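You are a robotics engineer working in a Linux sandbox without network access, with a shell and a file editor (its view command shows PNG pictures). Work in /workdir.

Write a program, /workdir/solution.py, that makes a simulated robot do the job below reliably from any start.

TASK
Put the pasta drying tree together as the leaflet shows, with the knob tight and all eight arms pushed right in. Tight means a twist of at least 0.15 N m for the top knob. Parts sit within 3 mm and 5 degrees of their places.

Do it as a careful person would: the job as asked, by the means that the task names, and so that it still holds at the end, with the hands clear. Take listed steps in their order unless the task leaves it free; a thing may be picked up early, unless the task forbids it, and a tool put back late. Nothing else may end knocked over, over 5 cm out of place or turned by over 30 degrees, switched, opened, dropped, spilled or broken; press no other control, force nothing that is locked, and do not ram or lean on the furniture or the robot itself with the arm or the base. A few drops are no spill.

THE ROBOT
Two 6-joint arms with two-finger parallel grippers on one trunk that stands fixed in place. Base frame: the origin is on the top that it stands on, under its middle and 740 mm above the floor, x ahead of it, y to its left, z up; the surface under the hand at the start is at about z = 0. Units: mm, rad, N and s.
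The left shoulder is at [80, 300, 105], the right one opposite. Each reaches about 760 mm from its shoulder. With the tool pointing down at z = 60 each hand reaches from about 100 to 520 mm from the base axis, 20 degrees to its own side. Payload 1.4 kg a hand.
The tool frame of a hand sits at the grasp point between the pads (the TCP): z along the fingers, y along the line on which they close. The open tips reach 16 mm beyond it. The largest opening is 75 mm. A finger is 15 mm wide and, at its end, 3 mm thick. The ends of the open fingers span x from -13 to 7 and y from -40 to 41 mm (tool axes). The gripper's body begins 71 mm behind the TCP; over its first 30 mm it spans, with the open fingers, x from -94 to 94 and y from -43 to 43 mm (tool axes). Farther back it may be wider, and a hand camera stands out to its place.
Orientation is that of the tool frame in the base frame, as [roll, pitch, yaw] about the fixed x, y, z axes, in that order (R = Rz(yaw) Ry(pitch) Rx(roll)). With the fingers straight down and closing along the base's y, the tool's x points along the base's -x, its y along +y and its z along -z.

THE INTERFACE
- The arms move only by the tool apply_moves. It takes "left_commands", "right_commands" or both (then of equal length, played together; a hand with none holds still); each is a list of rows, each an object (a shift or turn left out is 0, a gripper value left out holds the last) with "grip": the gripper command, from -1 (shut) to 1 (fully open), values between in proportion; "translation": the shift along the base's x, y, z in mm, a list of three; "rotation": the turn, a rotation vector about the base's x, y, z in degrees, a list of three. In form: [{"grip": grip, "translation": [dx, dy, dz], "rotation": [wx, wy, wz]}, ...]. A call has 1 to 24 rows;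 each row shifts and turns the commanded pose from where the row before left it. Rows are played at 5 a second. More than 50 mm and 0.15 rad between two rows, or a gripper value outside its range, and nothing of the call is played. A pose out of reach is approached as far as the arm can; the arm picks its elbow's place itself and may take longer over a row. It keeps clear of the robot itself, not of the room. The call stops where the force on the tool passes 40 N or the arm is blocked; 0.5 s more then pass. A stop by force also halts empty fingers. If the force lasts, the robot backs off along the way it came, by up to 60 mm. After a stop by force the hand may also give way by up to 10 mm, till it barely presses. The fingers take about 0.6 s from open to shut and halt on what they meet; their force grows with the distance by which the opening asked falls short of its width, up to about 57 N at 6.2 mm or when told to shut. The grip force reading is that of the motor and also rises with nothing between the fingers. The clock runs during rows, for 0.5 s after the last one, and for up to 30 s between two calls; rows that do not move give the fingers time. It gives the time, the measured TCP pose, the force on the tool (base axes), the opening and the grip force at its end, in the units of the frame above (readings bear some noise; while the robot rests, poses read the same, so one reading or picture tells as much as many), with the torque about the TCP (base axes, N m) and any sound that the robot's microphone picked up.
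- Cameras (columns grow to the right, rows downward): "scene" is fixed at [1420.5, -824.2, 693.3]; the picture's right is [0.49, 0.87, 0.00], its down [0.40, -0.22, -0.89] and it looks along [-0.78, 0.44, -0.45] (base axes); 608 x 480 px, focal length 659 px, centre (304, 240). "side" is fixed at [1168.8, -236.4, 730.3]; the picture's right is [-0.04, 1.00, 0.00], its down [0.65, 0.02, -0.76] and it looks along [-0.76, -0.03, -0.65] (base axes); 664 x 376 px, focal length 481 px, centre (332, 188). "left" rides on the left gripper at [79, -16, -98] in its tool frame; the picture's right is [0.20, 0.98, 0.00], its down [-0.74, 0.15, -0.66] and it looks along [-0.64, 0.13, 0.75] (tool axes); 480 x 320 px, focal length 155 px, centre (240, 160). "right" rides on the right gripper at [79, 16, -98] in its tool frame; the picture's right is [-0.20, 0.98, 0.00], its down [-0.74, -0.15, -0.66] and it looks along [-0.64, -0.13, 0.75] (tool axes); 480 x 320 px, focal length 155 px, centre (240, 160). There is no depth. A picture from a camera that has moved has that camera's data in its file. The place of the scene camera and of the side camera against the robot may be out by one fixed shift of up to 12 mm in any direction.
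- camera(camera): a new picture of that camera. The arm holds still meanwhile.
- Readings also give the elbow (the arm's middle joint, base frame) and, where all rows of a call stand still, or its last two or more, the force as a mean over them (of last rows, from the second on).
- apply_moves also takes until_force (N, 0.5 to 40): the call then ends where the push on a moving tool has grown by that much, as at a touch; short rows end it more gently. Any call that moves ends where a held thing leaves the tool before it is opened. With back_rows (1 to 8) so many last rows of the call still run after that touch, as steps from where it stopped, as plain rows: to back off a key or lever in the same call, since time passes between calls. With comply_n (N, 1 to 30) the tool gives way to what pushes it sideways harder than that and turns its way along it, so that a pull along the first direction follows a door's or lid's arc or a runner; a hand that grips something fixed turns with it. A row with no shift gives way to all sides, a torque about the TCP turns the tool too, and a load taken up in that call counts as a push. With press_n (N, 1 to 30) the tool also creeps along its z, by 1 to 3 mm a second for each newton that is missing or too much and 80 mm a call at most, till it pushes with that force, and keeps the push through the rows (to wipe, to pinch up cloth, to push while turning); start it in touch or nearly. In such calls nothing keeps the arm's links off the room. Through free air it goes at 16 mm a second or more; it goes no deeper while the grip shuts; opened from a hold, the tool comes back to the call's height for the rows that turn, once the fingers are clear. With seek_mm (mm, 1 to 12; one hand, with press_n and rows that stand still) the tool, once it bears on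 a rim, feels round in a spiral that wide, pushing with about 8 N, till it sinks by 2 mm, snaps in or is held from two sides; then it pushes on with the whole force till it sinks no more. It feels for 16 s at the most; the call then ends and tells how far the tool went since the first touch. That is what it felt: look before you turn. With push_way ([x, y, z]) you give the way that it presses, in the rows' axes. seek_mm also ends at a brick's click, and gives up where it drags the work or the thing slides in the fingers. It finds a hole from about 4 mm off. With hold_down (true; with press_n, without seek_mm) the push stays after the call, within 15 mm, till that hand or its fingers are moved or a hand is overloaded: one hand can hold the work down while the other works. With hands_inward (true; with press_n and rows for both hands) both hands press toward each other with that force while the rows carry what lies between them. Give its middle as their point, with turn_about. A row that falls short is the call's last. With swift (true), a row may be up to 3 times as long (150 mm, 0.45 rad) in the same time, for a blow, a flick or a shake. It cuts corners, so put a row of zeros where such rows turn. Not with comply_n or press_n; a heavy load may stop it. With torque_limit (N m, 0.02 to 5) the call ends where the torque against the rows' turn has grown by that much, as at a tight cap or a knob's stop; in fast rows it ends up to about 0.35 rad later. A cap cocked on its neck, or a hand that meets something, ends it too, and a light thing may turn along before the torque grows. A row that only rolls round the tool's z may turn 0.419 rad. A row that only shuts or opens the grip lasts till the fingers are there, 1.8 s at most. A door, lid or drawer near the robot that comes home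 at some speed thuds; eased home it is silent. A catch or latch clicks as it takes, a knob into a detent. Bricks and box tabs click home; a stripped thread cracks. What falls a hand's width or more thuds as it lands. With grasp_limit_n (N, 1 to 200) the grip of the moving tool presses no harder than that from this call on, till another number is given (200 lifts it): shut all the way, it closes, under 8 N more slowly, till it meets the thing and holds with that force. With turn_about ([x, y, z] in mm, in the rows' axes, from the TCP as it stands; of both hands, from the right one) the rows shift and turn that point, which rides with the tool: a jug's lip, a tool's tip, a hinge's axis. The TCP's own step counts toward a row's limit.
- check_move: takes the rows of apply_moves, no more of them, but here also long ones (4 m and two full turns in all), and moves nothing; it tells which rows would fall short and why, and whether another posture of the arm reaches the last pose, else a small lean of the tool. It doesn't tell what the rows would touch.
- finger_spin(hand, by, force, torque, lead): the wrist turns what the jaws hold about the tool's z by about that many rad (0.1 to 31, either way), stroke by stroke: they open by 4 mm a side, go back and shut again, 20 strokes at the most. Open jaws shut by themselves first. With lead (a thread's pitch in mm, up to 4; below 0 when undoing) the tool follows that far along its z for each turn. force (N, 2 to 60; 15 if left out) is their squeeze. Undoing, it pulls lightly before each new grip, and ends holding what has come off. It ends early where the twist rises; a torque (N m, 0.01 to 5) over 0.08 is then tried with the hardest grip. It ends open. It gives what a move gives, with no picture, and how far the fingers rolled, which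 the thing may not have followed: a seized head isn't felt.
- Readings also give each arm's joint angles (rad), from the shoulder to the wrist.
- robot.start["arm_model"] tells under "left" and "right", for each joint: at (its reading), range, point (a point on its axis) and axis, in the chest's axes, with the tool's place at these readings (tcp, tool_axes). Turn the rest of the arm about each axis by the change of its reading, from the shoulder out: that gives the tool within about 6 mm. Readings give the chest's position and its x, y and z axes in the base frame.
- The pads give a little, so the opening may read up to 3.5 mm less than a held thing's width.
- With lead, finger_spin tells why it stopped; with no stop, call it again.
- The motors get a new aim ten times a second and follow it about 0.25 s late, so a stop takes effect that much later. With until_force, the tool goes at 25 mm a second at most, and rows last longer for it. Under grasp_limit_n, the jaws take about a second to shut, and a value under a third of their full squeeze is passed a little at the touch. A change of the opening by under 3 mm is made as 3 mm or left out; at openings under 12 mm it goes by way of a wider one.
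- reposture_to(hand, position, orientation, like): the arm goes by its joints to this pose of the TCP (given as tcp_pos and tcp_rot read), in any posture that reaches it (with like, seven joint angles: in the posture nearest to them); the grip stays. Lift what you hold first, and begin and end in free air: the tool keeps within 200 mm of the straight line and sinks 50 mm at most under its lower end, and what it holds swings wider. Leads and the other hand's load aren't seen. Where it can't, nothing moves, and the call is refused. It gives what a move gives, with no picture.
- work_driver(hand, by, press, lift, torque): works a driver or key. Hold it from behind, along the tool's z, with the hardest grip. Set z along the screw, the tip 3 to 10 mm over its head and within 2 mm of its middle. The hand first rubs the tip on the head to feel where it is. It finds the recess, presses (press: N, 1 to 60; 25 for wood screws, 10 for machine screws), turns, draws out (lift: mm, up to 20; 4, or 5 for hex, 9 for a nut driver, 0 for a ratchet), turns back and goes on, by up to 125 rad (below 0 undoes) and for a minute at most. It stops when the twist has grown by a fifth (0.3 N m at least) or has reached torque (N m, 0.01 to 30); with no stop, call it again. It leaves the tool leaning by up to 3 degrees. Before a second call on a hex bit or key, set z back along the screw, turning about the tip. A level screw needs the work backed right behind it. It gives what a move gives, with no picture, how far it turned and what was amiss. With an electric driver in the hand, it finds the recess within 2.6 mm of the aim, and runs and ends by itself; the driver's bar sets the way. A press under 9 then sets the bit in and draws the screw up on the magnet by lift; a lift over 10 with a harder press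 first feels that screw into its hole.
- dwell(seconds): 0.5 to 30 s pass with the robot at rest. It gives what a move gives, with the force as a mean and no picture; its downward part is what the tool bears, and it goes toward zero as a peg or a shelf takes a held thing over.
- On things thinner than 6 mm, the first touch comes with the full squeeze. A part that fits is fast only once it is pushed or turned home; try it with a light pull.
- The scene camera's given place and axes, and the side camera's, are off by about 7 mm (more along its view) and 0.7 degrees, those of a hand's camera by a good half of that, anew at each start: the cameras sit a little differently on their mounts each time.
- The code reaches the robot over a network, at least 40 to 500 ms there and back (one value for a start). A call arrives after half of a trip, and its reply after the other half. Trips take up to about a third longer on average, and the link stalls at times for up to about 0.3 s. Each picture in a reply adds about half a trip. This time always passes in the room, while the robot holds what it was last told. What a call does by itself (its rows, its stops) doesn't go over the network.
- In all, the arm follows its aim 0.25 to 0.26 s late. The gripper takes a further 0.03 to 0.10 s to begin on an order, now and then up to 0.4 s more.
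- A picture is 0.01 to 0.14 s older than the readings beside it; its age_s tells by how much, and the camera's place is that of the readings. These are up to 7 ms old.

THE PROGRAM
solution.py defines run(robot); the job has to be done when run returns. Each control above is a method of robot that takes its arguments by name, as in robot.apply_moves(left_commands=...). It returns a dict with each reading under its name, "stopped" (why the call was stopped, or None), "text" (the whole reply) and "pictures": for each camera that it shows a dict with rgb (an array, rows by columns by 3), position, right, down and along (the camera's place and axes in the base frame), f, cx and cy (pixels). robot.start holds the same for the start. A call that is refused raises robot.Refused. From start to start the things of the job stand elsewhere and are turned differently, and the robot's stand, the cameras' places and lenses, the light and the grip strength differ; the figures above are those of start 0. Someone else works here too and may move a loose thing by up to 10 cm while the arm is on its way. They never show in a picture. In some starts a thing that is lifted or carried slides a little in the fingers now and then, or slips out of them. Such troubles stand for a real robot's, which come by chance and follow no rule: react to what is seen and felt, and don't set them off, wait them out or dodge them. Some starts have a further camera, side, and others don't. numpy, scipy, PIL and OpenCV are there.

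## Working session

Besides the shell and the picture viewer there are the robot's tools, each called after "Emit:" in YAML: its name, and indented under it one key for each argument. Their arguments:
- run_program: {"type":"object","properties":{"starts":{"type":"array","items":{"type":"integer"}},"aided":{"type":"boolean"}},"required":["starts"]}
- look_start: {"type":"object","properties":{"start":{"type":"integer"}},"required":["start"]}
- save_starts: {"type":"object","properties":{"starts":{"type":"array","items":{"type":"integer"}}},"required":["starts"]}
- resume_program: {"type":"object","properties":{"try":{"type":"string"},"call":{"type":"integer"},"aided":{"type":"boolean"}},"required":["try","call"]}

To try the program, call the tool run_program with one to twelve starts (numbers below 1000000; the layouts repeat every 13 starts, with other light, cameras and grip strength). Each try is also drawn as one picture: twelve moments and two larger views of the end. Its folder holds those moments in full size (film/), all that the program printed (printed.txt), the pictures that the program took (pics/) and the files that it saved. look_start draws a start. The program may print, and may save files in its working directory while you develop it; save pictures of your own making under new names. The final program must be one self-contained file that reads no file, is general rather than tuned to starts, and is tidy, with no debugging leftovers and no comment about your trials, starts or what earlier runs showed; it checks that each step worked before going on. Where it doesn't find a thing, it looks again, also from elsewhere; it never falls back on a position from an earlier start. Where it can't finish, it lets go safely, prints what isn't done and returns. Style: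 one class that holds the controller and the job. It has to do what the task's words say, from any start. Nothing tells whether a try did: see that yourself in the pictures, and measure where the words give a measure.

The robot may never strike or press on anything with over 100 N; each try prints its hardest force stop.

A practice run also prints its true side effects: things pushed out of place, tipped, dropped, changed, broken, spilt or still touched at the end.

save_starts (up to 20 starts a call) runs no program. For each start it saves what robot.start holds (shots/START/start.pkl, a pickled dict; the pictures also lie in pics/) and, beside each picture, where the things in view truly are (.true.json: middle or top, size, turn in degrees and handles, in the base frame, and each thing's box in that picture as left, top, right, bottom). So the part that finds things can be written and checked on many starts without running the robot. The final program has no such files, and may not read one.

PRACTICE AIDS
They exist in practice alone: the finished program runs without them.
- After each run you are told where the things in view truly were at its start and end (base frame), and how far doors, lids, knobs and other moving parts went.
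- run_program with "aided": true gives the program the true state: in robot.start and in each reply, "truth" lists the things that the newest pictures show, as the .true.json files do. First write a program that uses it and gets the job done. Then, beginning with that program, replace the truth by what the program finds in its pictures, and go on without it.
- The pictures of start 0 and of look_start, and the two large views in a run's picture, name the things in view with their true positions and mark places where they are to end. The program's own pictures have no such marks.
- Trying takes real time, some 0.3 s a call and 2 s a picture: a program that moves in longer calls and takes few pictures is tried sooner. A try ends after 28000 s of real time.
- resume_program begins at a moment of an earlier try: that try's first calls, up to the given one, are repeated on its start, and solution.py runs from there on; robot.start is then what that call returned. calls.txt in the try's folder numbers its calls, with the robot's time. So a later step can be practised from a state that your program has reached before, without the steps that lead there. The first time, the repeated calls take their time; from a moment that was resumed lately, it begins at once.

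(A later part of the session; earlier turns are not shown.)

```bash
cd /workdir && cat src/control.py src/job.py
```

```text
# ---------------------------------------------------------------- the controller and the job

class Failure(Exception):
    """A step didn't work."""


class NoWay(Failure):
    """An arm can't get to where it is wanted."""


# A part's seat is a pose in its base's frame. Coming from above, it meets the base at the height of the mouth when
# it is still depth above that seat, and passes over the base from clear on. Seated, it can turn by play degrees.
Joint = namedtuple('Joint', 'base seat mouth depth clear play')


class Assembler:
    """Drives the two arms and builds the tree."""

    JOINTS = {'upper foot': Joint('lower foot', rz(np.pi / 2), 30, 30, 30, (0, 0, 0.3)),
              'post': Joint('upper foot', shift(z=2), 30, 28, 28, (1, 1, 0.4)),
              'pale hub': Joint('post', shift(z=208), 290, 82, 92, (0.2, 0.2, 0.5)),
              'collar': Joint('post', shift(z=234), 290, 56, 66, (0, 0, 0)),
              'dark hub': Joint('post', shift(z=264) @ rz(np.pi / 4), 290, 26, 36, (0.2, 0.2, 0.5)),
              'knob': Joint('post', shift(z=298), 300, 2, 10, (0.2, 0.2, 0))}
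    ASIDE = ((0, 0), (0, 0), (1, 0), (-1, 0), (0, 1), (0, -1))
    TRIES = 8

    DITHER = np.repeat([1.55, -1.42, 1.29, -1.17, 1.05, -0.94, 0.83, -0.72, 0.6, -0.45, 0, 0], 2)[:-1]
    DITHER_WAYS = np.array([1, 1, -1, 1, -1, 1])
    PARKED = {hand: np.array([(azimuth, *bend, 72, 0, 0) for bend in ((-12, 65), (-30, 65), (15, 60)) for azimuth in ways])
              * DEG for hand, ways in zip(HANDS, ((10, 30, 55), (-25, -10, -40, -60)))}
    STATIONS = {'right': ((-30, -1), (0, -1), (30, -1), (25, 1), (-10, 1), (-45, 1)),
                'left': ((-70, -1), (-40, -1), (-10, -1), (20, -1))}

    def __init__(self, robot):
        self.robot, self.reply = robot, robot.start
        self.rng = np.random.default_rng(0)
        self.world = World(robot.start, self.rng)
        self.room = Room(self.world, self.rng)
        self.aim = {hand: read_pose(robot.start, hand) for hand in HANDS}
        self.sag, self.adrift = {hand: np.zeros(6) for hand in HANDS}, set()
        self.held, self.width = dict.fromkeys(HANDS), {}
        self.bracing = self.working = self.site = None
        self.arms = dict.fromkeys((hub, i) for hub in ('pale hub', 'dark hub') for i in range(4))
        self.explored = self.tight = self.checked = False

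    # ------------------------------------------------------------ moving

    def call(self, name, **arguments):
        try:
            self.reply = getattr(self.robot, name)(**arguments)
        except self.robot.Refused as refused:
            raise Failure(str(refused)) from refused
        for hand in HANDS:
            self.world.read(hand, ik(hand, read_pose(self.reply, hand)))
            self.world.opening[hand] = self.reply[hand + '_gripper_width']
        return self.reply

    def rows(self, hand, commands):
        poses = np.concatenate([self.aim[hand][None], fk(hand, commands)])
        turns = rotvec(poses[1:] @ inv(poses[:-1])) / DEG
        return {hand + '_commands': [{'translation': step.tolist(), 'rotation': turn.tolist()}
                                     for step, turn in zip(np.diff(poses[:, :3, 3], axis=0), turns)]}

    def play(self, hand, commands, vetted=True):
        """Plays joint commands, one for each row; long steps are split."""
        q = np.vstack([ik(hand, self.aim[hand]), np.clip(commands, Q_LOW + 0.02, Q_HIGH - 0.02)])
        far, turn = gap(fk(hand, q[:-1]), fk(hand, q[1:]))
        splits = np.ceil(np.maximum(far / 46, turn / 0.138) + 1e-9)
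        times = np.concatenate([i + np.arange(1, n + 1) / n for i, n in enumerate(splits)])
        q = np.array([np.interp(times, np.arange(len(q)), joint) for joint in q.T]).T
        for first in range(0, len(q), 24):
            batch = q[first:first + 24]
            if vetted:
                self.vet(hand, batch)
            reply = self.call('apply_moves', **self.rows(hand, batch))
            self.aim[hand] = fk(hand, batch[-1])
            halted = reply['stopped'] or 'out of reach' in reply['text']
            if halted:
                self.aim[hand] = read_pose(reply, hand)
                self.adrift.add(hand)
            self.check_holds()
            if halted or 'leant on' in reply['text']:
                raise Failure(f'a move of the {hand} arm was hindered')

    def vet(self, hand, commands):
        """Asks the robot about moves that pass close to itself, and keeps farther from what it objects to."""
        world, room = self.world, self.room
        if room.rooms(hand, commands, hand_balls(hand, 75), None, [world.arm_balls(OTHER[hand])]).min() < 40:
            text = self.robot.check_move(**self.rows(hand, commands))['text']
            short = re.search(r'fall short: row (\d+)', text)
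            if short:
                if 'other arm' in text:
                    room.elbow_room += 10
                else:
                    room.body_room += 3
                    room.refused[hand].append(ik(hand, world.arm(hand, commands[int(short.group(1)) - 1])[0]))
                raise NoWay(f'the {hand} arm would come too near the robot')

    def check_holds(self):
        for hand, part in self.held.items():
            if part and self.world.opening[hand] < self.width[hand] - 5:
                self.held[hand] = None
                self.world.lose(part)
                raise Failure(f'the {part.name} slipped out of the fingers')

    def effort(self, hand, q):
        """How far the command has to lie beyond the readings to carry the load."""
        frames, part, torque = chain(hand, q), self.held[hand], 0
        if part:
            torque = torques(frames, apply(frames[-1] @ part.pose, part.shape.middle), part.shape.weight * EZ)
        return SAG + self.sag[hand] + torque / STIFFNESS

    def track(self, hand, readings):
        """Commands that lead the readings by the joints' friction."""
        q = self.world.joints[hand]
        lead = np.clip((ik(hand, self.aim[hand]) - self.effort(hand, q) - q) / friction(hand, q), -1, 1)
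        commands = []
        for wanted in readings:
            lead, q = np.clip(lead + (wanted - q) / (0.12 * DEG), -1, 1), wanted
            commands.append(q + self.effort(hand, q) + friction(hand, q) * lead)
        return np.array(commands)

    def follow(self, hand, path, pace=42.0, vetted=True):
        """Goes through true joint angles, slowly at both ends."""
        readings = np.array([self.world.joints[hand]] + [self.world.readings_for(hand, T) for T in fk(hand, path[1:])])
        marks = np.r_[0, np.cumsum(norm(np.diff(readings, axis=0) * JOINT_REACH) + 1e-6)]
        stops = [0.0]
        while stops[-1] < marks[-1]:
            stops.append(stops[-1] + min(pace, 8 + stops[-1], 5 + 0.45 * (marks[-1] - stops[-1])))
        stops += [marks[-1]] * 2
        if marks[-1] > 0.5:
            readings = np.array([np.interp(stops[1:], marks, joint) for joint in readings.T]).T
            self.play(hand, self.track(hand, readings), vetted)

    def slide(self, hand, *poses, pace=18.0, vetted=True):
        """Goes in straight lines through true tool poses."""
        stops = [self.world.place(hand)]
        for T in poses:
            stops += list(blend(stops[-1], T, np.linspace(0, 1, int(gap(stops[-1], T)[0] / 15) + 2)[1:]))
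        self.follow(hand, ik(hand, np.array(stops)), pace, vetted)

    def back_out(self, hand, *poses):
        """Slides out of a tight place, as far as the robot allows, and goes on if that is cut short."""
        for _ in range(3):
            with suppress(Failure):
                return self.slide(hand, *poses, vetted=False)

    def shake(self, hand, readings, lag=0):
        """Goes to some readings with a dying shake, which frees the joints of their friction."""
        strokes = np.outer(self.DITHER, friction(hand, readings) * self.DITHER_WAYS)
        self.play(hand, readings + self.effort(hand, readings) + strokes + lag)

    def realign(self, hand):
        """After a move was cut short, finds the commanded pose again from where a shake leaves the arm."""
        self.sag[hand] = np.zeros(6)
        self.shake(hand, self.world.joints[hand])
        self.aim[hand] = fk(hand, self.world.joints[hand] + self.effort(hand, self.world.joints[hand]))
        self.adrift.discard(hand)

    def settle(self, hand, T, learning=0.6):
        """Comes to rest at a true pose, and learns from what is left how far the joints sag there."""
        wanted = self.world.readings_for(hand, T)
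        self.shake(hand, wanted)
        self.sag[hand] += learning * np.clip(wanted - self.world.joints[hand], -DEG, DEG)

    def ease(self, hand, T):
        """Goes a short way straight to a true pose, without lagging aside."""
        wanted = self.world.readings_for(hand, T)
        self.shake(hand, wanted, np.outer(ramp(np.arange(len(self.DITHER)), 13, 0), self.world.joints[hand] - wanted))

    def centre(self, hand, tool, tip, way, cameras):
        """Lines up the held part's tip with a way that it is to go; tool gives the pose for that, as last seen."""
        def miss():
            point = apply(self.held[hand].pose, tip)
            return norm(np.cross(apply(self.world.place(hand), point) - apply(tool(), point), way))
        for _ in range(3):
            for _ in range(3):
                self.settle(hand, tool())
                if miss() < 0.9:
                    break
            self.look(*cameras)
            self.say('  centred %.1f' % miss()) #D
            if miss() < 1.2:
                break

    def approach(self, hand, T, way):
        """Comes to a true pose along a way, and on the last stretch makes up for what the arm lags."""
        self.slide(hand, moved(T, -1.5 * way), moved(T, -way))
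        self.sag[hand] += np.clip(self.world.readings_for(hand, moved(T, -way)) - self.world.joints[hand], -DEG, DEG)
        self.slide(hand, T)

    def grip(self, hand, opening, force=200):
        self.call('apply_moves', **{hand + '_commands': [{'grip': float(np.clip(opening / 37.5 - 1, -1, 1))}] * 2},
                  grasp_limit_n=force)
        return self.world.opening[hand]

    def posture(self, hand):
        return ik(hand, self.world.place(hand))

    def carried(self, hand, opening):
        """The balls of a hand and of what it holds, in the tool's frame."""
        part, balls = self.held[hand], [hand_balls(hand, opening)]
        if part:
            balls.append(np.column_stack([carry(part.pose, part.shape.balls), part.shape.balls[:, 3]]))
        return np.vstack(balls)

    def arm_at(self, hand, tools):
        """The balls of an arm and of what it holds, at these tool poses."""
        centres, radii = arm_balls(chain(hand, ik(hand, np.array(tools))), self.carried(hand, 75))
        return centres.reshape(-1, 3), np.tile(radii, len(tools))

    def freedom(self, hand, reserved=()):
        """The room that an arm has at any joint angles, as things stand and with some balls reserved."""
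        return partial(self.room.rooms, hand, carried=self.carried(hand, self.world.opening[hand]),
                       scene=self.room.scene([self.held[hand]]), others=[self.world.arm_balls(OTHER[hand]), *reserved])

    def go(self, hand, goal):
        """Goes to true joint angles by a free way."""
        for _ in range(4):
            path = self.room.route(hand, self.posture(hand), goal, self.freedom(hand))
            if path is None:
                break
            self.sag[hand] *= np.exp(-norm(path[-1] - path[0]))
            with suppress(NoWay):
                self.follow(hand, path)
                return self.realign(hand) if hand in self.adrift else None
        raise NoWay(f'there is no free way for the {hand} arm')

    def park(self, hand, reserved=()):
        """Draws an arm up and out of the other one's way."""
        rooms = np.minimum(self.freedom(hand, reserved)(self.PARKED[hand]), (30, 30, 30, 45))
        self.go(hand, self.PARKED[hand][(3 * rooms[:, :3].min(1) + rooms[:, 3]).argmax()])

    def travel(self, hand, *tools):
        """Goes to the first of some tool poses; the other arm makes room for all of them, unless it is bracing."""
        q, other = ik(hand, np.array(tools)), OTHER[hand]
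        self.working = hand, q[-1]
        if self.bracing != other:
            if self.freedom(hand)(q)[:, 3].min() > 20:
                with suppress(NoWay):
                    return self.go(hand, q[0])
            reserved = [self.arm_at(hand, tools)]
            try:
                self.park(other, reserved)
            except NoWay:
                self.park(hand)
                self.park(other, reserved)
        self.go(hand, q[0])

    # ------------------------------------------------------------ looking

    def snap(self, camera):
        return self.world.develop(camera, self.robot.camera(camera=camera)['pictures'][camera])

    def look(self, *cameras):
        """Takes pictures; gives the parts that they show where these are thought to be."""
        return set().union(*(self.world.see(camera, self.snap(camera)) for camera in cameras))

    def expect(self, part, *cameras):
        """True if a part, or the tree that it is built into, shows in its place. If it plainly isn't there, the step
        fails."""
        world, root = self.world, part.root()
        signs = {other for other in world.family(root) if part.fitted and other.fitted} | {part}
        if any(signs & self.look(*cameras) for _ in range(3)):
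            return True
        if part.misses > 1:
            self.look(*(camera for camera in world.cameras if camera not in HANDS))
        if part.misses > 1:
            if not part.fitted:
                world.lose(root if root.misses > 1 and not root.fitted else part)
            raise Failure(f"the {part.name} isn't where it was")
        return False

    def view(self, hand, targets, near, far, liking, reserved=()):
        """Takes a hand's camera to where it shows these points, clear of reserved balls. True if it got there."""
        candidates = self.room.viewpoints(hand, targets.mean(0), near, far, liking)[:350]
        candidates = candidates[self.freedom(hand, reserved)(candidates).min(1) > 18][:40] if len(candidates) else candidates
        shown = [self.world.shows(hand, T, targets) for T in fk(hand, candidates)]
        for i in np.argsort(np.arange(len(shown)) / 120 - np.array(shown))[:3]:
            if shown[i] >= 0.5:
                with suppress(NoWay):
                    self.go(hand, candidates[i])
                    return True
        return False

    def look_at(self, place, near=200, far=330, side=0 * EZ):
        """Looks down on a place, best from one side, with the nearest hand that can. Gives the parts seen."""
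        ring = place + 40 * rz(circle(6))[:, :3, 0]
        for hand in sorted(HANDS, key=lambda hand: norm(BASE[hand] - place) + 1000 * bool(self.held[hand])):
            if self.view(hand, ring, near, far, lambda away: 3 * away @ (EZ + side)):
< truncated lines 294-408 >
...ss(hand, tools[chosen], way, width, scene)
        return cost.min(0), twins[cost.argmin(0) % len(twins), np.arange(len(poses))]

    def rates(self, part, places, way=UP, scene=None):
        return {hand: self.rate(hand, part, places, way, scene or self.room.scene([part])) for hand in HANDS}

    def rates_here(self, part, scene=None):
        return self.rates(part, self.world.place(part), self.way_out(part), scene)

    def way_out(self, part):
        """The move that frees a part: out of its socket, or upward and, from the end of an arm's reach, nearer."""
        place = self.world.place(part)[:3, 3]
        if part.parent and part.root().fitted:
            return 40 * unit((place - self.world.place(part.parent)[:3, 3]) * [1, 1, 0])
        inward = min((base - place for base in BASE.values()), key=norm)
        return self.UP + 20 * unit(inward) * (norm(inward) > 660 and not part.parent)

    @staticmethod
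    def choose(part, start, goal):
        """The best grasp to take a part from one rated place to another: its cost, hand, pose, width and squaring."""
        _, widths, costs, squarings = part.shape.grasps
        totals = {hand: costs + start[hand][0] + goal[hand][0] for hand in HANDS}
        hand = min(totals, key=lambda hand: totals[hand].min())
        best = totals[hand].argmin()
        return totals[hand][best], hand, start[hand][1][best], widths[best], squarings[best]

    def twins(self, hand, goals, way):
        """Goals for the held part with their symmetric twins, and what each costs."""
        part = self.held[hand]
        goals = (np.reshape(goals, (-1, 1, 4, 4)) @ part.shape.symmetries).reshape(-1, 4, 4)
        return goals, self.fitness(hand, goals @ inv(part.pose), way, self.width[hand], self.room.scene([part]))

    def twin(self, hand, goals, way):
        """That one of the goals and their twins which best suits the part as it is held."""
        goals, cost = self.twins(hand, goals, way)
        if np.isinf(cost.min()):
            raise Failure(f"the {self.held[hand].name} can't be put in its place as it is held")
        return goals[cost.argmin()]

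    def spots(self, part, count):
        """Some poses in which a part could lie on the table, clear of everything and of the tree's site."""
        rng, room, shape, n = self.rng, self.room, part.shape, 4000
        spots = shift(rng.uniform(80, 620, n), rng.uniform(-700, 220, n)) @ rz(rng.uniform(0, 2 * np.pi, n))
        spots = spots @ np.array(shape.rests)[rng.integers(len(shape.rests), size=n)]
        centres, radii = carry(spots, shape.balls), shape.balls[:, 3]
        apart = np.minimum(room.lookup(room.table, centres[..., :2]), norm(centres - self.site[:3, 3]) - 125)
        for other, T in room.scene([part]):
            apart = np.minimum(apart, to_boxes(apply(inv(T), centres), other.boxes))
        return spots[np.argsort(-np.minimum((apart - radii).min(1), 30), kind='stable')[:count]]

    # ------------------------------------------------------------ taking and leaving

    def fetch(self, part, goals, way=UP):
        """Gets a part into a hand that can take it to one of the goals, by way of the table if need be."""
        for hand, held in self.held.items():
            if held is part and self.twins(hand, goals, way)[1].min() < 20:
                return hand
            if held:
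                self.put(hand, self.spots(held, 400))
        for fair in (14, 20, 26, 32):
            self.locate(part)
            start, goal = self.rates_here(part), self.rates(part, goals, way)
            direct, detours = self.choose(part, start, goal), []
            for spot in self.spots(part, 150) if direct[0] > fair else ():
                between = self.rates(part, spot)
                first = self.choose(part, start, between)
                detours.append((first[0] + min(self.choose(part, between, goal)[0], 1000) + 5, first, spot))
                if detours[-1][0] < fair:
                    break
            cost, first, spot = min(detours, key=lambda detour: detour[0], default=(np.inf, None, None))
            self.say('FETCH', part.name, 'direct %.1f' % direct[0], direct[1], 'detour %.1f' % cost, first and (round(first[0], 1), first[1], spot[:3, 3])) #D
            if min(direct[0], cost) > 2 * fair:
                self.scout(apply(self.world.place(part), part.shape.middle))
            elif direct[0] < cost:
                self.pick(direct[1], part, *direct[2:])
                return direct[1]
            else:
                self.pick(first[1], part, *first[2:])
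                self.put(first[1], spot)
        raise Failure(f'there is no way to grasp the {part.name}')

    def take(self, hand, part, grasp, width, opening, force):
        """Closes the fingers on a part, with the tool at a pose in the part's frame."""
        world = self.world
        planned = world.place(part) @ grasp
        self.say('TAKE', hand, part.name, untwist(grasp) * U, ik(hand, planned) / DEG) #D
        self.grip(hand, opening)
        self.travel(hand, planned @ shift(z=-self.BACK), planned)
        if not self.expect(part, hand):
            raise Failure(f"the {part.name} doesn't show")
        tool = world.place(part) @ grasp
        self.say('hover', untwist(inv(planned) @ tool) * U, np.sqrt(np.diag(world.doubt(part, hand))) * U) #D
        if gap(tool, planned)[0] > 15 or gap(tool, planned)[1] > 8 * DEG:
            raise Failure(f'the {part.name} has moved')
        try:
            self.approach(hand, tool, 24 * tool[:3, 2])
            self.expect(part, hand)
            miss, turn = gap(world.place(hand), world.place(part) @ grasp)
            self.say('at grasp', untwist(inv(world.place(hand)) @ world.place(part) @ grasp) * U) #D
            if miss > 12 or turn > 8 * DEG:
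                raise Failure(f'the {part.name} has moved')
            if miss > 3 or part.fitted:
                self.settle(hand, world.place(part) @ grasp)
            if not width - 5 < self.grip(hand, 0, force) < width + 3:
                raise Failure(f'the fingers missed the {part.name}')
        except Failure:
            self.release(hand, opening)
            world.jog(part, 3)
            raise

    def pick(self, hand, part, grasp, width, squaring):
        """Takes a part and lifts it."""
        world, way = self.world, self.way_out(part)
        self.take(hand, part, grasp, width, self.gape(width, way), 8 if part.name == 'dowel' else 40)
        world.hold(part, hand)
        part.pose, grasp = inv(squaring) @ part.pose, grasp @ squaring
        world.loosen(part, sigmas((0.7, 4, 0.7), (4, 1.5, 4)), world.place(hand))
        world.constrain(part, hand, grasp, world.place(hand), sigmas((np.inf, 0.4, np.inf), (0.5, np.inf, 0.5)))
        self.held[hand], self.width[hand] = part, width
        self.slide(hand, moved(world.place(hand), way))
        self.examine(hand)
        self.say('lifted', world.opening[hand], untwist(part.pose @ grasp) * U, np.sqrt(np.diag(world.doubt(part, hand))) * U) #D

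    def examine(self, hand):
        """Finds how the held part sits in the fingers, where it may have slid."""
        part = self.held[hand]
        for scale in (0.5, 5, 12):
            self.world.jog(part, scale)
            if part in self.look(hand):
                return
        self.call('dwell', seconds=0.5)
        self.check_holds()
        if part.misses > 1:
            raise Failure(f"the {part.name} doesn't show in the fingers")

    def release(self, hand, opening):
        self.held[hand] = None
        self.grip(hand, opening)
        self.back_out(hand, self.world.place(hand) @ shift(z=-self.BACK))

    def put(self, hand, goals):
        """Sets the held part down on the table."""
        world, part = self.world, self.held[hand]
        goal = self.twin(hand, goals, self.UP)
        self.travel(hand, moved(goal, self.UP) @ inv(part.pose), goal @ inv(part.pose))
        with suppress(Failure):
            self.examine(hand)
        self.check_holds()
        self.slide(hand, moved(goal, -1.5 * EZ) @ inv(part.pose))
        self.say('put', part.name, untwist(inv(goal) @ world.place(part)) * U) #D
        world.lay(part, goal, sigmas((4, 4, 0), (0, 0, 2.5)))
        self.release(hand, self.gape(self.width[hand]))
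        self.expect(part, hand)

    # ------------------------------------------------------------ the feet, the post and what goes on it

    def choose_site(self):
        """Where the lower foot is to lie, and the parts that are in the way there. The tree mustn't come between
        an arm and the parts that it has to fetch, and the post should go in without being laid down again."""
        world, room, post = self.world, self.room, self.world.part['post']
        x, y, yaw = grid(np.arange(200, 440, 15), np.arange(-280, 40, 15), circle(24)[:12])
        sites, foot = shift(x, y) @ rz(yaw), world.part['lower foot'].shape.balls[:, :3]
        cross = carry(sites, np.vstack([foot, apply(rz(np.pi / 2), foot)]))
        cost = np.hypot(x - 310, y + 100) / 20 + 100 * ramp(room.lookup(room.table, cross[..., :2]).min(1), 25, 5)
        nearness = {}
        for part in (part for part in world.parts if part.name != 'lower foot'):
            T, balls = world.place(part), cross[:, :len(foot) * (1 if part.name == 'upper foot' else 2)]
            nearness[part] = ramp(to_boxes(apply(inv(T), balls), part.shape.boxes).min(1), 40, 20)
            cost += (8 if part.name in world.part else 100) * nearness[part]
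            if part.name not in ('upper foot', 'post', 'dowel'):
                reach = to_segment(sites[:, :3, 3], min(BASE.values(), key=lambda base: norm(base - T[:3, 3])), T[:3, 3])
                cost += 12 * ramp(reach, 230 if part.name == 'rack' else 150, 50) ** 2
        start, totals = self.rates_here(post), {}
        for i in np.argsort(cost)[:150]:
            goal = self.rates(post, sites[i] @ shift(z=2))
            totals[i] = cost[i] + min(self.choose(post, start, goal)[0], 12 + min(goal['right'][0].min(), 12))
        best = min(totals, key=totals.get)
        self.say('site', totals[best], x[best], y[best], yaw[best] / DEG, [(p.name, n[best]) for p, n in nearness.items() if n[best]]) #D
        return sites[best], [part for part, near in nearness.items() if near[best] > 0.5]

    def lay_foot(self):
        """Clears a site that both arms reach well, and lays the lower foot there."""
        world, foot = self.world, self.world.part['lower foot']
        for body in world.bodies:
            if body.shape:
                self.locate(body)
        self.site, blockers = self.choose_site()
        for part in blockers:
            spots = self.spots(part, 40)
            self.put(self.fetch(part, spots), spots)
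        self.put(self.fetch(foot, self.site), self.site)
        foot.fitted = True

    def watch(self, hand, points, tools, near, liking):
        """Brings the other hand's camera to where it shows these points, if it can. Gives the cameras that do."""
        watched = self.view(OTHER[hand], points, near, near + 130, liking, [self.arm_at(hand, tools)])
        return [hand] + [OTHER[hand]] * watched

    def mate(self, hand, joint, seat):
        """Lowers the held part into a twin of its seat, watched by both hands. Where it sticks, it is lifted a little,
        lined up anew and tried a little to one side. Gives the cameras that show it."""
        world, part, base = self.world, self.held[hand], self.world.part[joint.base]
        nose = (joint.mouth - joint.depth) * EZ
        tip, above = apply(inv(seat), nose), joint.clear + 12

        def tool(height, aside=(0, 0)):
            return world.place(base) @ moved(seat, (*aside, height)) @ inv(part.pose)

        def offset():
            return apply(inv(world.place(base)) @ world.place(part), tip) - nose

        def lower(height, aside):
            """Gives the height at which the part stops."""
            for height in [*np.arange(height - 6, 0, -18), -4]:
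                self.ease(hand, tool(height, aside))
                self.say('  eased', height, aside, offset(), self.reply[hand + '_ft_force']) #D
                if offset()[2] > height + 3.5:
                    break
            world.jog(base, 0.5)
            world.jog(part, 0.5)
            seen = self.look(*cameras)
            self.say('  looked', offset(), part in seen, base in seen) #D
            return offset()[2]

        planned = tool(above)
        self.travel(hand, planned, tool(0))
        self.examine(hand)
        mouth = apply(world.place(base), np.outer(joint.mouth + np.array([-12, 0, 12]), EZ))
        own = unit(world.place(world.cameras[hand])[:3, 3] - mouth[1])
        cameras = self.watch(hand, mouth, [tool(joint.depth), tool(0), tool(above)], 130,
                             lambda away: -3 * (away @ own) ** 2 - 2 * away[:, 2] ** 2)
        self.expect(base, *cameras)
        self.say('MATE', part.name, cameras, offset(), ik(hand, tool(0)) / DEG) #D
        if gap(planned, tool(above))[0] > 25 or gap(planned, tool(above))[1] > 15 * DEG:
            raise Failure(f'the {base.name} has moved')
        try:
            height = joint.depth
            self.slide(hand, tool(above), tool(height + 5))
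            for aside in self.ASIDE:
                self.centre(hand, partial(tool, height + 5, aside), tip, EZ, cameras)
                height = lower(height, aside)
                if height < min(3.5, 0.8 * joint.depth):
                    return cameras
                height = min(height, joint.depth + 2)
                self.slide(hand, moved(world.place(hand), 4 * EZ), tool(height + 5))
            raise Failure(f"the {part.name} doesn't go in")
        except Failure:
            if self.held[hand]:
                self.back_out(hand, tool(above))
            else:
                self.seat(part, joint, [hand])
            raise

    def seat(self, part, joint, cameras):
        """Leaves a part in its seat, and makes sure that it stays there."""
        world, hand = self.world, cameras[0]
        world.reset(part, world.part[joint.base], joint.seat, sigmas(0.5, 0.7),
                    scatter(sigmas((0.25, 0.25, 0.05), joint.play)))
        self.release(hand, self.gape(self.width[hand]))
        world.jog(part, 0.5)
        if part not in self.look(*cameras) and part not in self.look_at(apply(world.place(part), part.shape.middle)):
            self.expect(part, *HANDS)
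        self.say('SEATED', part.name, part.misses, untwist(inv(joint.seat) @ part.pose) * U, self.true(part.name)) #D
        part.fitted = True

    def fit(self, name):
        world, joint = self.world, self.JOINTS[name]
        part, base, way = world.part[name], world.part[joint.base], (joint.clear + 12) * EZ
        self.locate(base)
        hand = self.fetch(part, world.place(base) @ joint.seat, way)
        seat = inv(world.place(base)) @ self.twin(hand, world.place(base) @ joint.seat, way)
        self.seat(part, joint, self.mate(hand, joint, seat))
```

```bash
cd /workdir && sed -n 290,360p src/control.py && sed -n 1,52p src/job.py
```

```text
        """Looks down on a place, best from one side, with the nearest hand that can. Gives the parts seen."""
        ring = place + 40 * rz(circle(6))[:, :3, 0]
        for hand in sorted(HANDS, key=lambda hand: norm(BASE[hand] - place) + 1000 * bool(self.held[hand])):
            if self.view(hand, ring, near, far, lambda away: 3 * away @ (EZ + side)):
                return self.chart(hand)
        return set()

    def scout(self, place):
        """Looks at a place from all round, and maps the room anew."""
        for side in rz(circle(4))[:, :3, 0]:
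            self.look_at(place, 250, 450, 0.6 * side)
        self.room.remap()

    def locate(self, part):
        """Looks for a thing until its place is known: where it was last, at patches that weren't made out, and
        all over the table."""
        world, room, root = self.world, self.room, part.root()
        if root.found and root.misses < 2:
            return
        last = apply(world.place(root), root.shape.middle) * [1, 1, 0]
        self.look(*world.cameras)
        places = [np.r_[cell, 0] for cell in room.cells[::20, ::20][room.table[::20, ::20] > 0]]
        hints = [hint for hints in world.hints.values() for hint in hints if room.lookup(room.table, hint[None, :2]) > 0]
        for place in [last] * bool(root.play.any()) + [p for some in (hints, places)
                                                 for p in sorted(some, key=lambda p: norm(p - last))]:
            if root.found and root.misses < 2:
                return
            self.say('SEARCH', root.name, place) #D
            self.look_at(place)
        if not root.found or root.misses > 1:
            raise Failure(f"the {root.name} isn't to be found")

    def rise(self, hand):
        """Goes up from the start, leaning the tool as the wrist needs it. An arm that is swung aside keeps its hand
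        narrow and turned away from the middle of the table."""
        start, azimuth = read_pose(self.reply, hand), self.world.joints[hand][0]
        facing = rz(azimuth)
        heights = np.linspace(start[2, 3], 345, 12)
        lean = facing @ ry(-np.interp(heights, (start[2, 3], 250, 345), (0, 34, 55)) * DEG) @ inv(facing)
        commands = ik(hand, moved(lean @ pose(start[:3, :3]), start[:3, 3] + np.outer(heights - start[2, 3], EZ)))
        commands += azimuth * np.outer(ramp(np.arange(12), -1, 2), (0.15, 0, 0, 0, -0.16, -0.6))
        self.grip(hand, 4)
        self.play(hand, np.vstack([commands[:1], commands, commands[-1:], commands[-1:]]))

    def chart(self, camera):
        picture = self.snap(camera)
        self.room.note(camera, picture)
        return self.world.see(camera, picture)

    def explore(self):
        """Finds the parts and maps the table, sweeping each hand's camera over it from above all that stands there."""
        world = self.world
        for camera in world.cameras if not self.room.views else ():
            picture = world.develop(camera, self.robot.start['pictures'][camera])
            world.see(camera, picture)
            if camera not in HANDS:
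                self.room.note(camera, picture)
        for hand in HANDS:
            if world.place(hand)[2, 3] < 300:
                self.rise(hand)
            self.grip(hand, 75)
        for camera in world.cameras:
            self.look(camera) if camera in HANDS else self.chart(camera)
        for hand, stations in self.STATIONS.items():
            for azimuth, side in stations:
                with suppress(NoWay):
                    goal = np.array([azimuth, 1, 72, 75, -29 * side, 108 * side]) * DEG
                    self.follow(hand, np.array([self.posture(hand), goal]), 60)
                    self.chart(hand)
        self.room.remap()
        self.explored = True

    # ------------------------------------------------------------ choosing grasps

    BACK, UP = 58, 40 * EZ

    @staticmethod
    def gape(width, way=EZ):
        """The opening with which the fingers come to a thing of this width and leave it, by the way that it moves."""
        return min(75.0, width + (22 if width > 20 else 12 if unit(way)[2] > 0.5 else 34))

    def strain(self, hand, stages, opening, scene):
        """What it costs to pass through tool poses (stage, choice); infinite where it can't be done."""
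        q = ik(hand, stages)
        spare = leeway(self.world.rough_readings(hand, stages)).min(0) / self.room.LEEWAY
        cost = np.where(spare > 0.6, 12 * ramp(spare, 5, 0) ** 3 + 25 * ramp(spare, 1, 0.6), np.inf)
        wrist = norm((stages @ pose(p=-TOOL))[..., :2, 3] - BASE[hand][:2]).min(0)
        cost += 4 * ramp(wrist, 150, 50) ** 2 + 2 * ramp(q[..., 2].min(0), 55 * DEG, 20 * DEG) ** 2
        cost += 6 * ramp(np.abs(q[..., 4]).max(0), 55 * DEG, 85 * DEG) ** 2
        for failed in self.room.shunned[hand]:
            cost += 5 * ramp(norm((q[0] - failed) * JOINT_REACH), 150, 30)
        room, balls = np.full(len(cost), np.inf), hand_balls(hand, opening)
        others = [self.world.arm_balls(OTHER[hand])] * (self.bracing == OTHER[hand])
        for stage in q:
            fit = np.isfinite(cost)
            if fit.any():
                room[fit] = np.minimum(room[fit], self.room.rooms(hand, stage[fit], balls, scene, others).min(1))
                cost[room < -2] = np.inf
        return cost + 5 * ramp(room, 12, 0) ** 2 + 25 * ramp(room, 2, -2)

    def fitness(self, hand, tools, way, width, scene):
        """The cost of tool poses at which a part is taken or left. If it moves sideways, the camera has to lead."""
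        sideways = unit(way)[2] < 0.5
        cost, leads = np.full(len(tools), np.inf), (tools[:, :3, 0] @ unit(way) <= -0.4) | ~sideways
        T = tools[leads]
        stages = np.array([T, T @ shift(z=-self.BACK), moved(T, way)])
        cost[leads] = self.strain(hand, stages, self.gape(width, way), scene)
        return cost + sideways * (3 * ramp(tools[:, :3, 2] @ unit(way), -0.35, 0.1) + 2 * tools[:, 2, 1] ** 2)

    def rate(self, hand, part, places, way, scene):
        """For each grasp of a part: the least cost of having it at one of these places, from where it moves by
        way, and the grasp's symmetric twin that has this cost."""
        poses, widths, *_ = part.shape.grasps
        twins = part.shape.symmetries[:, None] @ poses
        tools = (np.reshape(places, (-1, 1, 1, 4, 4)) @ twins).reshape(-1, len(poses), 4, 4)
        cost = np.full(tools.shape[:2], np.inf)
        for width in np.unique(widths):
            chosen = (widths == width) & (tools[..., 2, 2] < 0.6)
            cost[chosen] = self.fitness(hand, tools[chosen], way, width, scene)
        return cost.min(0), twins[cost.argmin(0) % len(twins), np.arange(len(poses))]

    def rates(self, part, places, way=UP, scene=None):
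        return {hand: self.rate(hand, part, places, way, scene or self.room.scene([part])) for hand in HANDS}
```

```bash
cd /workdir && cat tmp/a8.py tmp/rep.py tmp/hdr.py tmp/tr.py; cat src/dev.py; cat mk.sh
```

```text
exec(open('/workdir/tmp/rep.py').read())
import io,contextlib
def go(run,ck,a,b,h):
    d=replayer(run,ck,b); orig=d.play; out=[]; of=d.follow; last={}
    def follow(hand,path,pace=42.): last['w']=d.world.readings_for(hand,fk(hand,path[-1])); last['T']=fk(hand,path[-1]); return of(hand,path,pace)
    def play(hand,commands):
        orig(hand,commands)
        if hand==h and d.robot.n>=a:
            q=d.world.joints[h]; w=last['w']
            out.append('%d rows %d\n  wanted-read %s  cmd-read %s\n  sag %s fric %s\n  tool err %s'%(d.robot.n,len(commands),(w-q)/DEG,(commands[-1]-q)/DEG,d.sag[h]/DEG,friction(h,q)/DEG,untwist(inv(last['T'])@d.world.place(h))*U))
    d.play=play; d.follow=follow; d.say=lambda *a:None
    try: d.assemble()
    except Stop: pass
    builtins.print('\n'.join(out))
go('034_start9',683,687,691,'right')
go('034_start9',1101,1116,1122,'right')
"""exact offline replay of a dev run from a checkpoint: d=replayer(run,ck,upto[,source]); d.assemble() raises Stop at call upto"""
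exec(open('/workdir/tools_dev.py').read())
import glob
class Stop(BaseException): pass
class Tape:
    Refused=KeyError
    def __init__(s,run,n,upto):
        s.run=run; L=pickle.load(open(f'/workdir/runs/{run}/log.pkl','rb')); s.start=L['start']; s.log={k:(name,r) for k,name,r in L['log']}; s.shots={x['n']:x for x in L['shots']}; s.n=n; s.upto=upto; s.args={}
        s.files=sorted((f for f in glob.glob(f'/workdir/runs/{run}/pics/*.png') if '/000_' not in f),key=lambda f:int(f.split('/')[-1].split('_')[0])); s.order={x['n']:i for i,x in enumerate(L['shots'])}
        s.lines={int(l.split()[1]):l for l in open(f'/workdir/runs/{run}/log.txt') if l.startswith('  | ')}
    def __getattr__(s,name):
        if name.startswith('__'): raise AttributeError(name)
        def f(**kw):
            s.n+=1; s.args[s.n]=kw
            if s.n>s.upto or s.log[s.n][0]!=name: raise Stop((s.n,name,s.log.get(s.n,[0])[0]))
            r=dict(s.log[s.n][1],text=s.lines.get(s.n,''))
            if name=='camera': r['pictures']={kw['camera']:dict(s.shots[s.n],rgb=cv2.imread(s.files[s.order[s.n]])[...,::-1].copy())}
            return r
        return f
def replayer(run,ck,upto,source=None):
    exec(compile(open(source or f'/workdir/runs/{run}/solution.py').read().replace("open('log.txt', 'w')","sys.stdout"),source or f'/workdir/runs/{run}/solution.py','exec'),globals())
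    tape=Tape(run,ck,upto); d=Dev(tape); d.checkpoint=lambda n:None; d.tape=tape
    if ck: d.restore(f'/workdir/runs/{run}/ck_{ck}.pkl'); d.reply=tape.log[max(k for k in tape.log if k<=ck and tape.log[k][0] in ('apply_moves','dwell'))][1]
    return d
exec(open('/workdir/tools_dev.py').read())
src=open('/workdir/solution.py').read().replace("open('log.txt', 'w')","sys.stdout"); exec(compile(src,'/workdir/solution.py','exec'))
class Fake: Refused=Exception
def offline(run):
    L=load(run); rb=Fake(); rb.start=L['start']; d=Dev(rb); d.cheat(); W=d.world
    for c in ('scene','side'): p=W.develop(c,rb.start['pictures'][c]); W.see(c,p); d.room.note(c,p)
    for sh in L['shots'][:12]: p=replay(W,sh); W.see(sh['cam'],p); d.room.note(sh['cam'],p)
    d.room.remap(); return d
def restored(run,tag):
    rb=Fake(); rb.start=pickle.load(open(f'/workdir/runs/{run}/log.pkl','rb'))['start']; d=Dev(rb); d.restore(f'/workdir/runs/{run}/ck_{tag}.pkl'); return d
# tr.py RUN from to : readings per call
exec(open('/workdir/tools_dev.py').read())
d=pickle.load(open(f'/workdir/runs/{sys.argv[1]}/log.pkl','rb')); a,b=map(int,sys.argv[2:4]); hs=sys.argv[4:] or HANDS; last={}
np.set_printoptions(precision=0,suppress=True)
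for n,name,r in d['log']:
    if a<=n<=b and name=='apply_moves':
        s=''
        for h in hs:
            q=ik(h,read_pose(r,h))
            if h not in last or np.abs(q-last[h][0]).max()>.003 or abs(r[h+'_gripper_width']-last[h][1])>1: s+=' %s p%s q%s F%s w%.0f'%(h[0].upper(),np.array(r[h+'_tcp_pos']),q/DEG,np.array(r[h+'_ft_force']),r[h+'_gripper_width'])
            last[h]=q,r[h+'_gripper_width']
        print(n,'t%.0f'%r['time'],' '.join(s.replace('.','').split()))


import builtins, pickle, time, os, sys, traceback, copy
_f = open('log.txt', 'w')
np.set_printoptions(precision=2, suppress=True, linewidth=200, legacy='1.25')
def print(*a, **k): builtins.print(*a, file=_f, flush=True)
U = np.array([1, 1, 1, 57.3, 57.3, 57.3])
NAMES={'lower cross foot':'lower foot','upper cross foot':'upper foot','pasta tree post':'post','pale hub':'pale hub','dark hub':'dark hub','spacer collar':'collar','top knob':'knob','drying arm':'dowel'}

class Spy:
    """logs all calls"""
    def __init__(self, robot):
        self.robot = robot; self.start = robot.start; self.log = []; self.shots = []; self.plays = []; self.n = 0; self.truth = robot.start.get('truth'); self.owner = None; self.Refused = robot.Refused; self.t = 0; self.wall = 0
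    def __getattr__(self, name):
        if name.startswith('__'): raise AttributeError(name)
        def f(**kw):
            t0 = time.time(); r = getattr(self.robot, name)(**kw); self.n += 1; self.wall += time.time() - t0
            if r.get('truth'): self.truth = r['truth']
            self.t = r.get('time', self.t)
            self.log.append((self.n, name, {k: v for k, v in r.items() if k not in ('pictures', 'text')}))
            extra = [l for l in r['text'].split('\n') if l and not l.startswith(('left_', 'right_', 'time', 'chest', 'taken', 'every row')) and 'joints allow' not in l]
            if r.get('stopped') or (extra and name != 'camera'): print('  |', self.n, name, r.get('stopped'), extra)
            if name == 'camera':
                w = self.owner.world; p = r['pictures'][kw['camera']]
                self.shots.append(dict(p, rgb=cv2.imencode('.jpg', np.asarray(p['rgb'])[..., ::-1], [1, 93])[1], cam=kw['camera'], n=self.n, joints=dict(w.joints), opening=dict(w.opening), truth=r.get('truth')))
            return r
        return f

class DevPickler(pickle.Pickler):
    def persistent_id(self, o):
        if isinstance(o, type) and globals().get(o.__name__) is o and o.__name__ in ('Shape', 'Body', 'World', 'Room', 'Picture', 'Spy', 'Dev'): return o.__name__
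    def reducer_override(self, o):
        if type(o).__name__ in ('Shape', 'Body', 'World', 'Room', 'Picture'): return object.__new__, (type(o),), o.__dict__
        return NotImplemented
class DevUnpickler(pickle.Unpickler):
    def persistent_load(self, n): return globals()[n]

class Dev(Assembler):
    def __init__(self, robot):
        spy = Spy(robot); super().__init__(spy); spy.owner = self; self.t0 = time.time(); self.c0 = time.process_time()
    def say(self, *a):
        print('[%d #%d t=%.0f]' % (self.robot.n, len(self.robot.shots), self.robot.t), *a)
        if a[0] == 'STEP' and self.explored: self.checkpoint(self.robot.n)
    def noted(self, c, s):
        W = self.world; shot = self.robot.shots[-1]
        shot['camera'] = W.place(W.cameras[c]); shot['parts'] = [(p.name, W.place(p), p in s, W.fits.get(p)) for p in W.parts]
        for e in W.events: self.say('   event', c, *e)
        return s
    def look(self, *cameras):
        return set().union(*[self.noted(c, Assembler.look(self, c)) for c in cameras])
    def chart(self, c):
        return self.noted(c, super().chart(c))
    def checkpoint(self, tag):
        state = {k: v for k, v in self.__dict__.items() if k not in ('robot', 'reply', 't0', 'c0')}
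        R = self.room; keep = R.views, R.space; R.dev = None; R.views, R.space = [(*v[:4], cv2.imencode('.png', v[4])[1]) for v in R.views], None
        G = {p.shape: p.shape.grasps for p in self.world.bodies if p.shape}
        for s in G: s.grasps = None
        with open(f'ck_{tag}.pkl', 'wb') as f: DevPickler(f).dump((state, self.robot.n))
        R.views, R.space = keep
        for s in G: s.grasps = G[s]
    def restore(self, path):
        fresh = self.world; state, n = DevUnpickler(open(path, 'rb')).load(); self.__dict__.update(state); self.robot.n = n
        for a, b in zip(self.world.bodies, fresh.bodies): a.shape = b.shape
        self.room.set_heights(self.room.heights); self.room.views = [(*v[:4], cv2.imdecode(v[4], 0)) for v in self.room.views]
    def save(self):
        self.say('END wall %.0f robot %.0f cpu %.0f' % (time.time() - self.t0, self.robot.wall, time.process_time() - self.c0))
        pickle.dump({'log': self.robot.log, 'shots': self.robot.shots, 'start': self.robot.start}, open('log.pkl', 'wb'))
    def true(self, name):
        return [(t['centre'], t['yaw'], t.get('tilt')) for t in self.robot.truth or () if NAMES.get(t['name']) == name]
    def truth_in(self, hub, socket):
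        h = [t for t in self.robot.truth or () if NAMES.get(t['name']) == hub.name]
        if not h: return ''
        c = np.array(h[0]['centre']); e = (self.world.place(hub) @ socket @ shift(z=70))[:3, 3]
        t = min((t for t in self.robot.truth if t['name'] == 'drying arm'), key=lambda t: norm(np.array(t['centre']) - e), default=None)
        return t and 'TRUE %.1f tilt %s' % (114 - norm(np.array(t['centre']) - c), t['tilt'])

RESUME = None
def run(robot):
    d = Dev(robot)
    try:
        if RESUME: d.restore(RESUME)
        d.assemble()
    except Exception:
        print(traceback.format_exc())
    finally:
        d.save()
#!/bin/bash
# mk.sh dev [checkpoint] | final
cd /workdir/src; ALL="kin.py shapes.py picture.py finder.py world.py room.py control.py job.py knob.py arms.py"
if [ "$1" = final ]; then cat $ALL | grep -v ' #D$' > ../solution.py
else cat $ALL dev.py > ../solution.py; [ -n "$2" ] && echo "RESUME = '/workdir/runs/$2'" >> ../solution.py; fi
python3 -m py_compile ../solution.py
```

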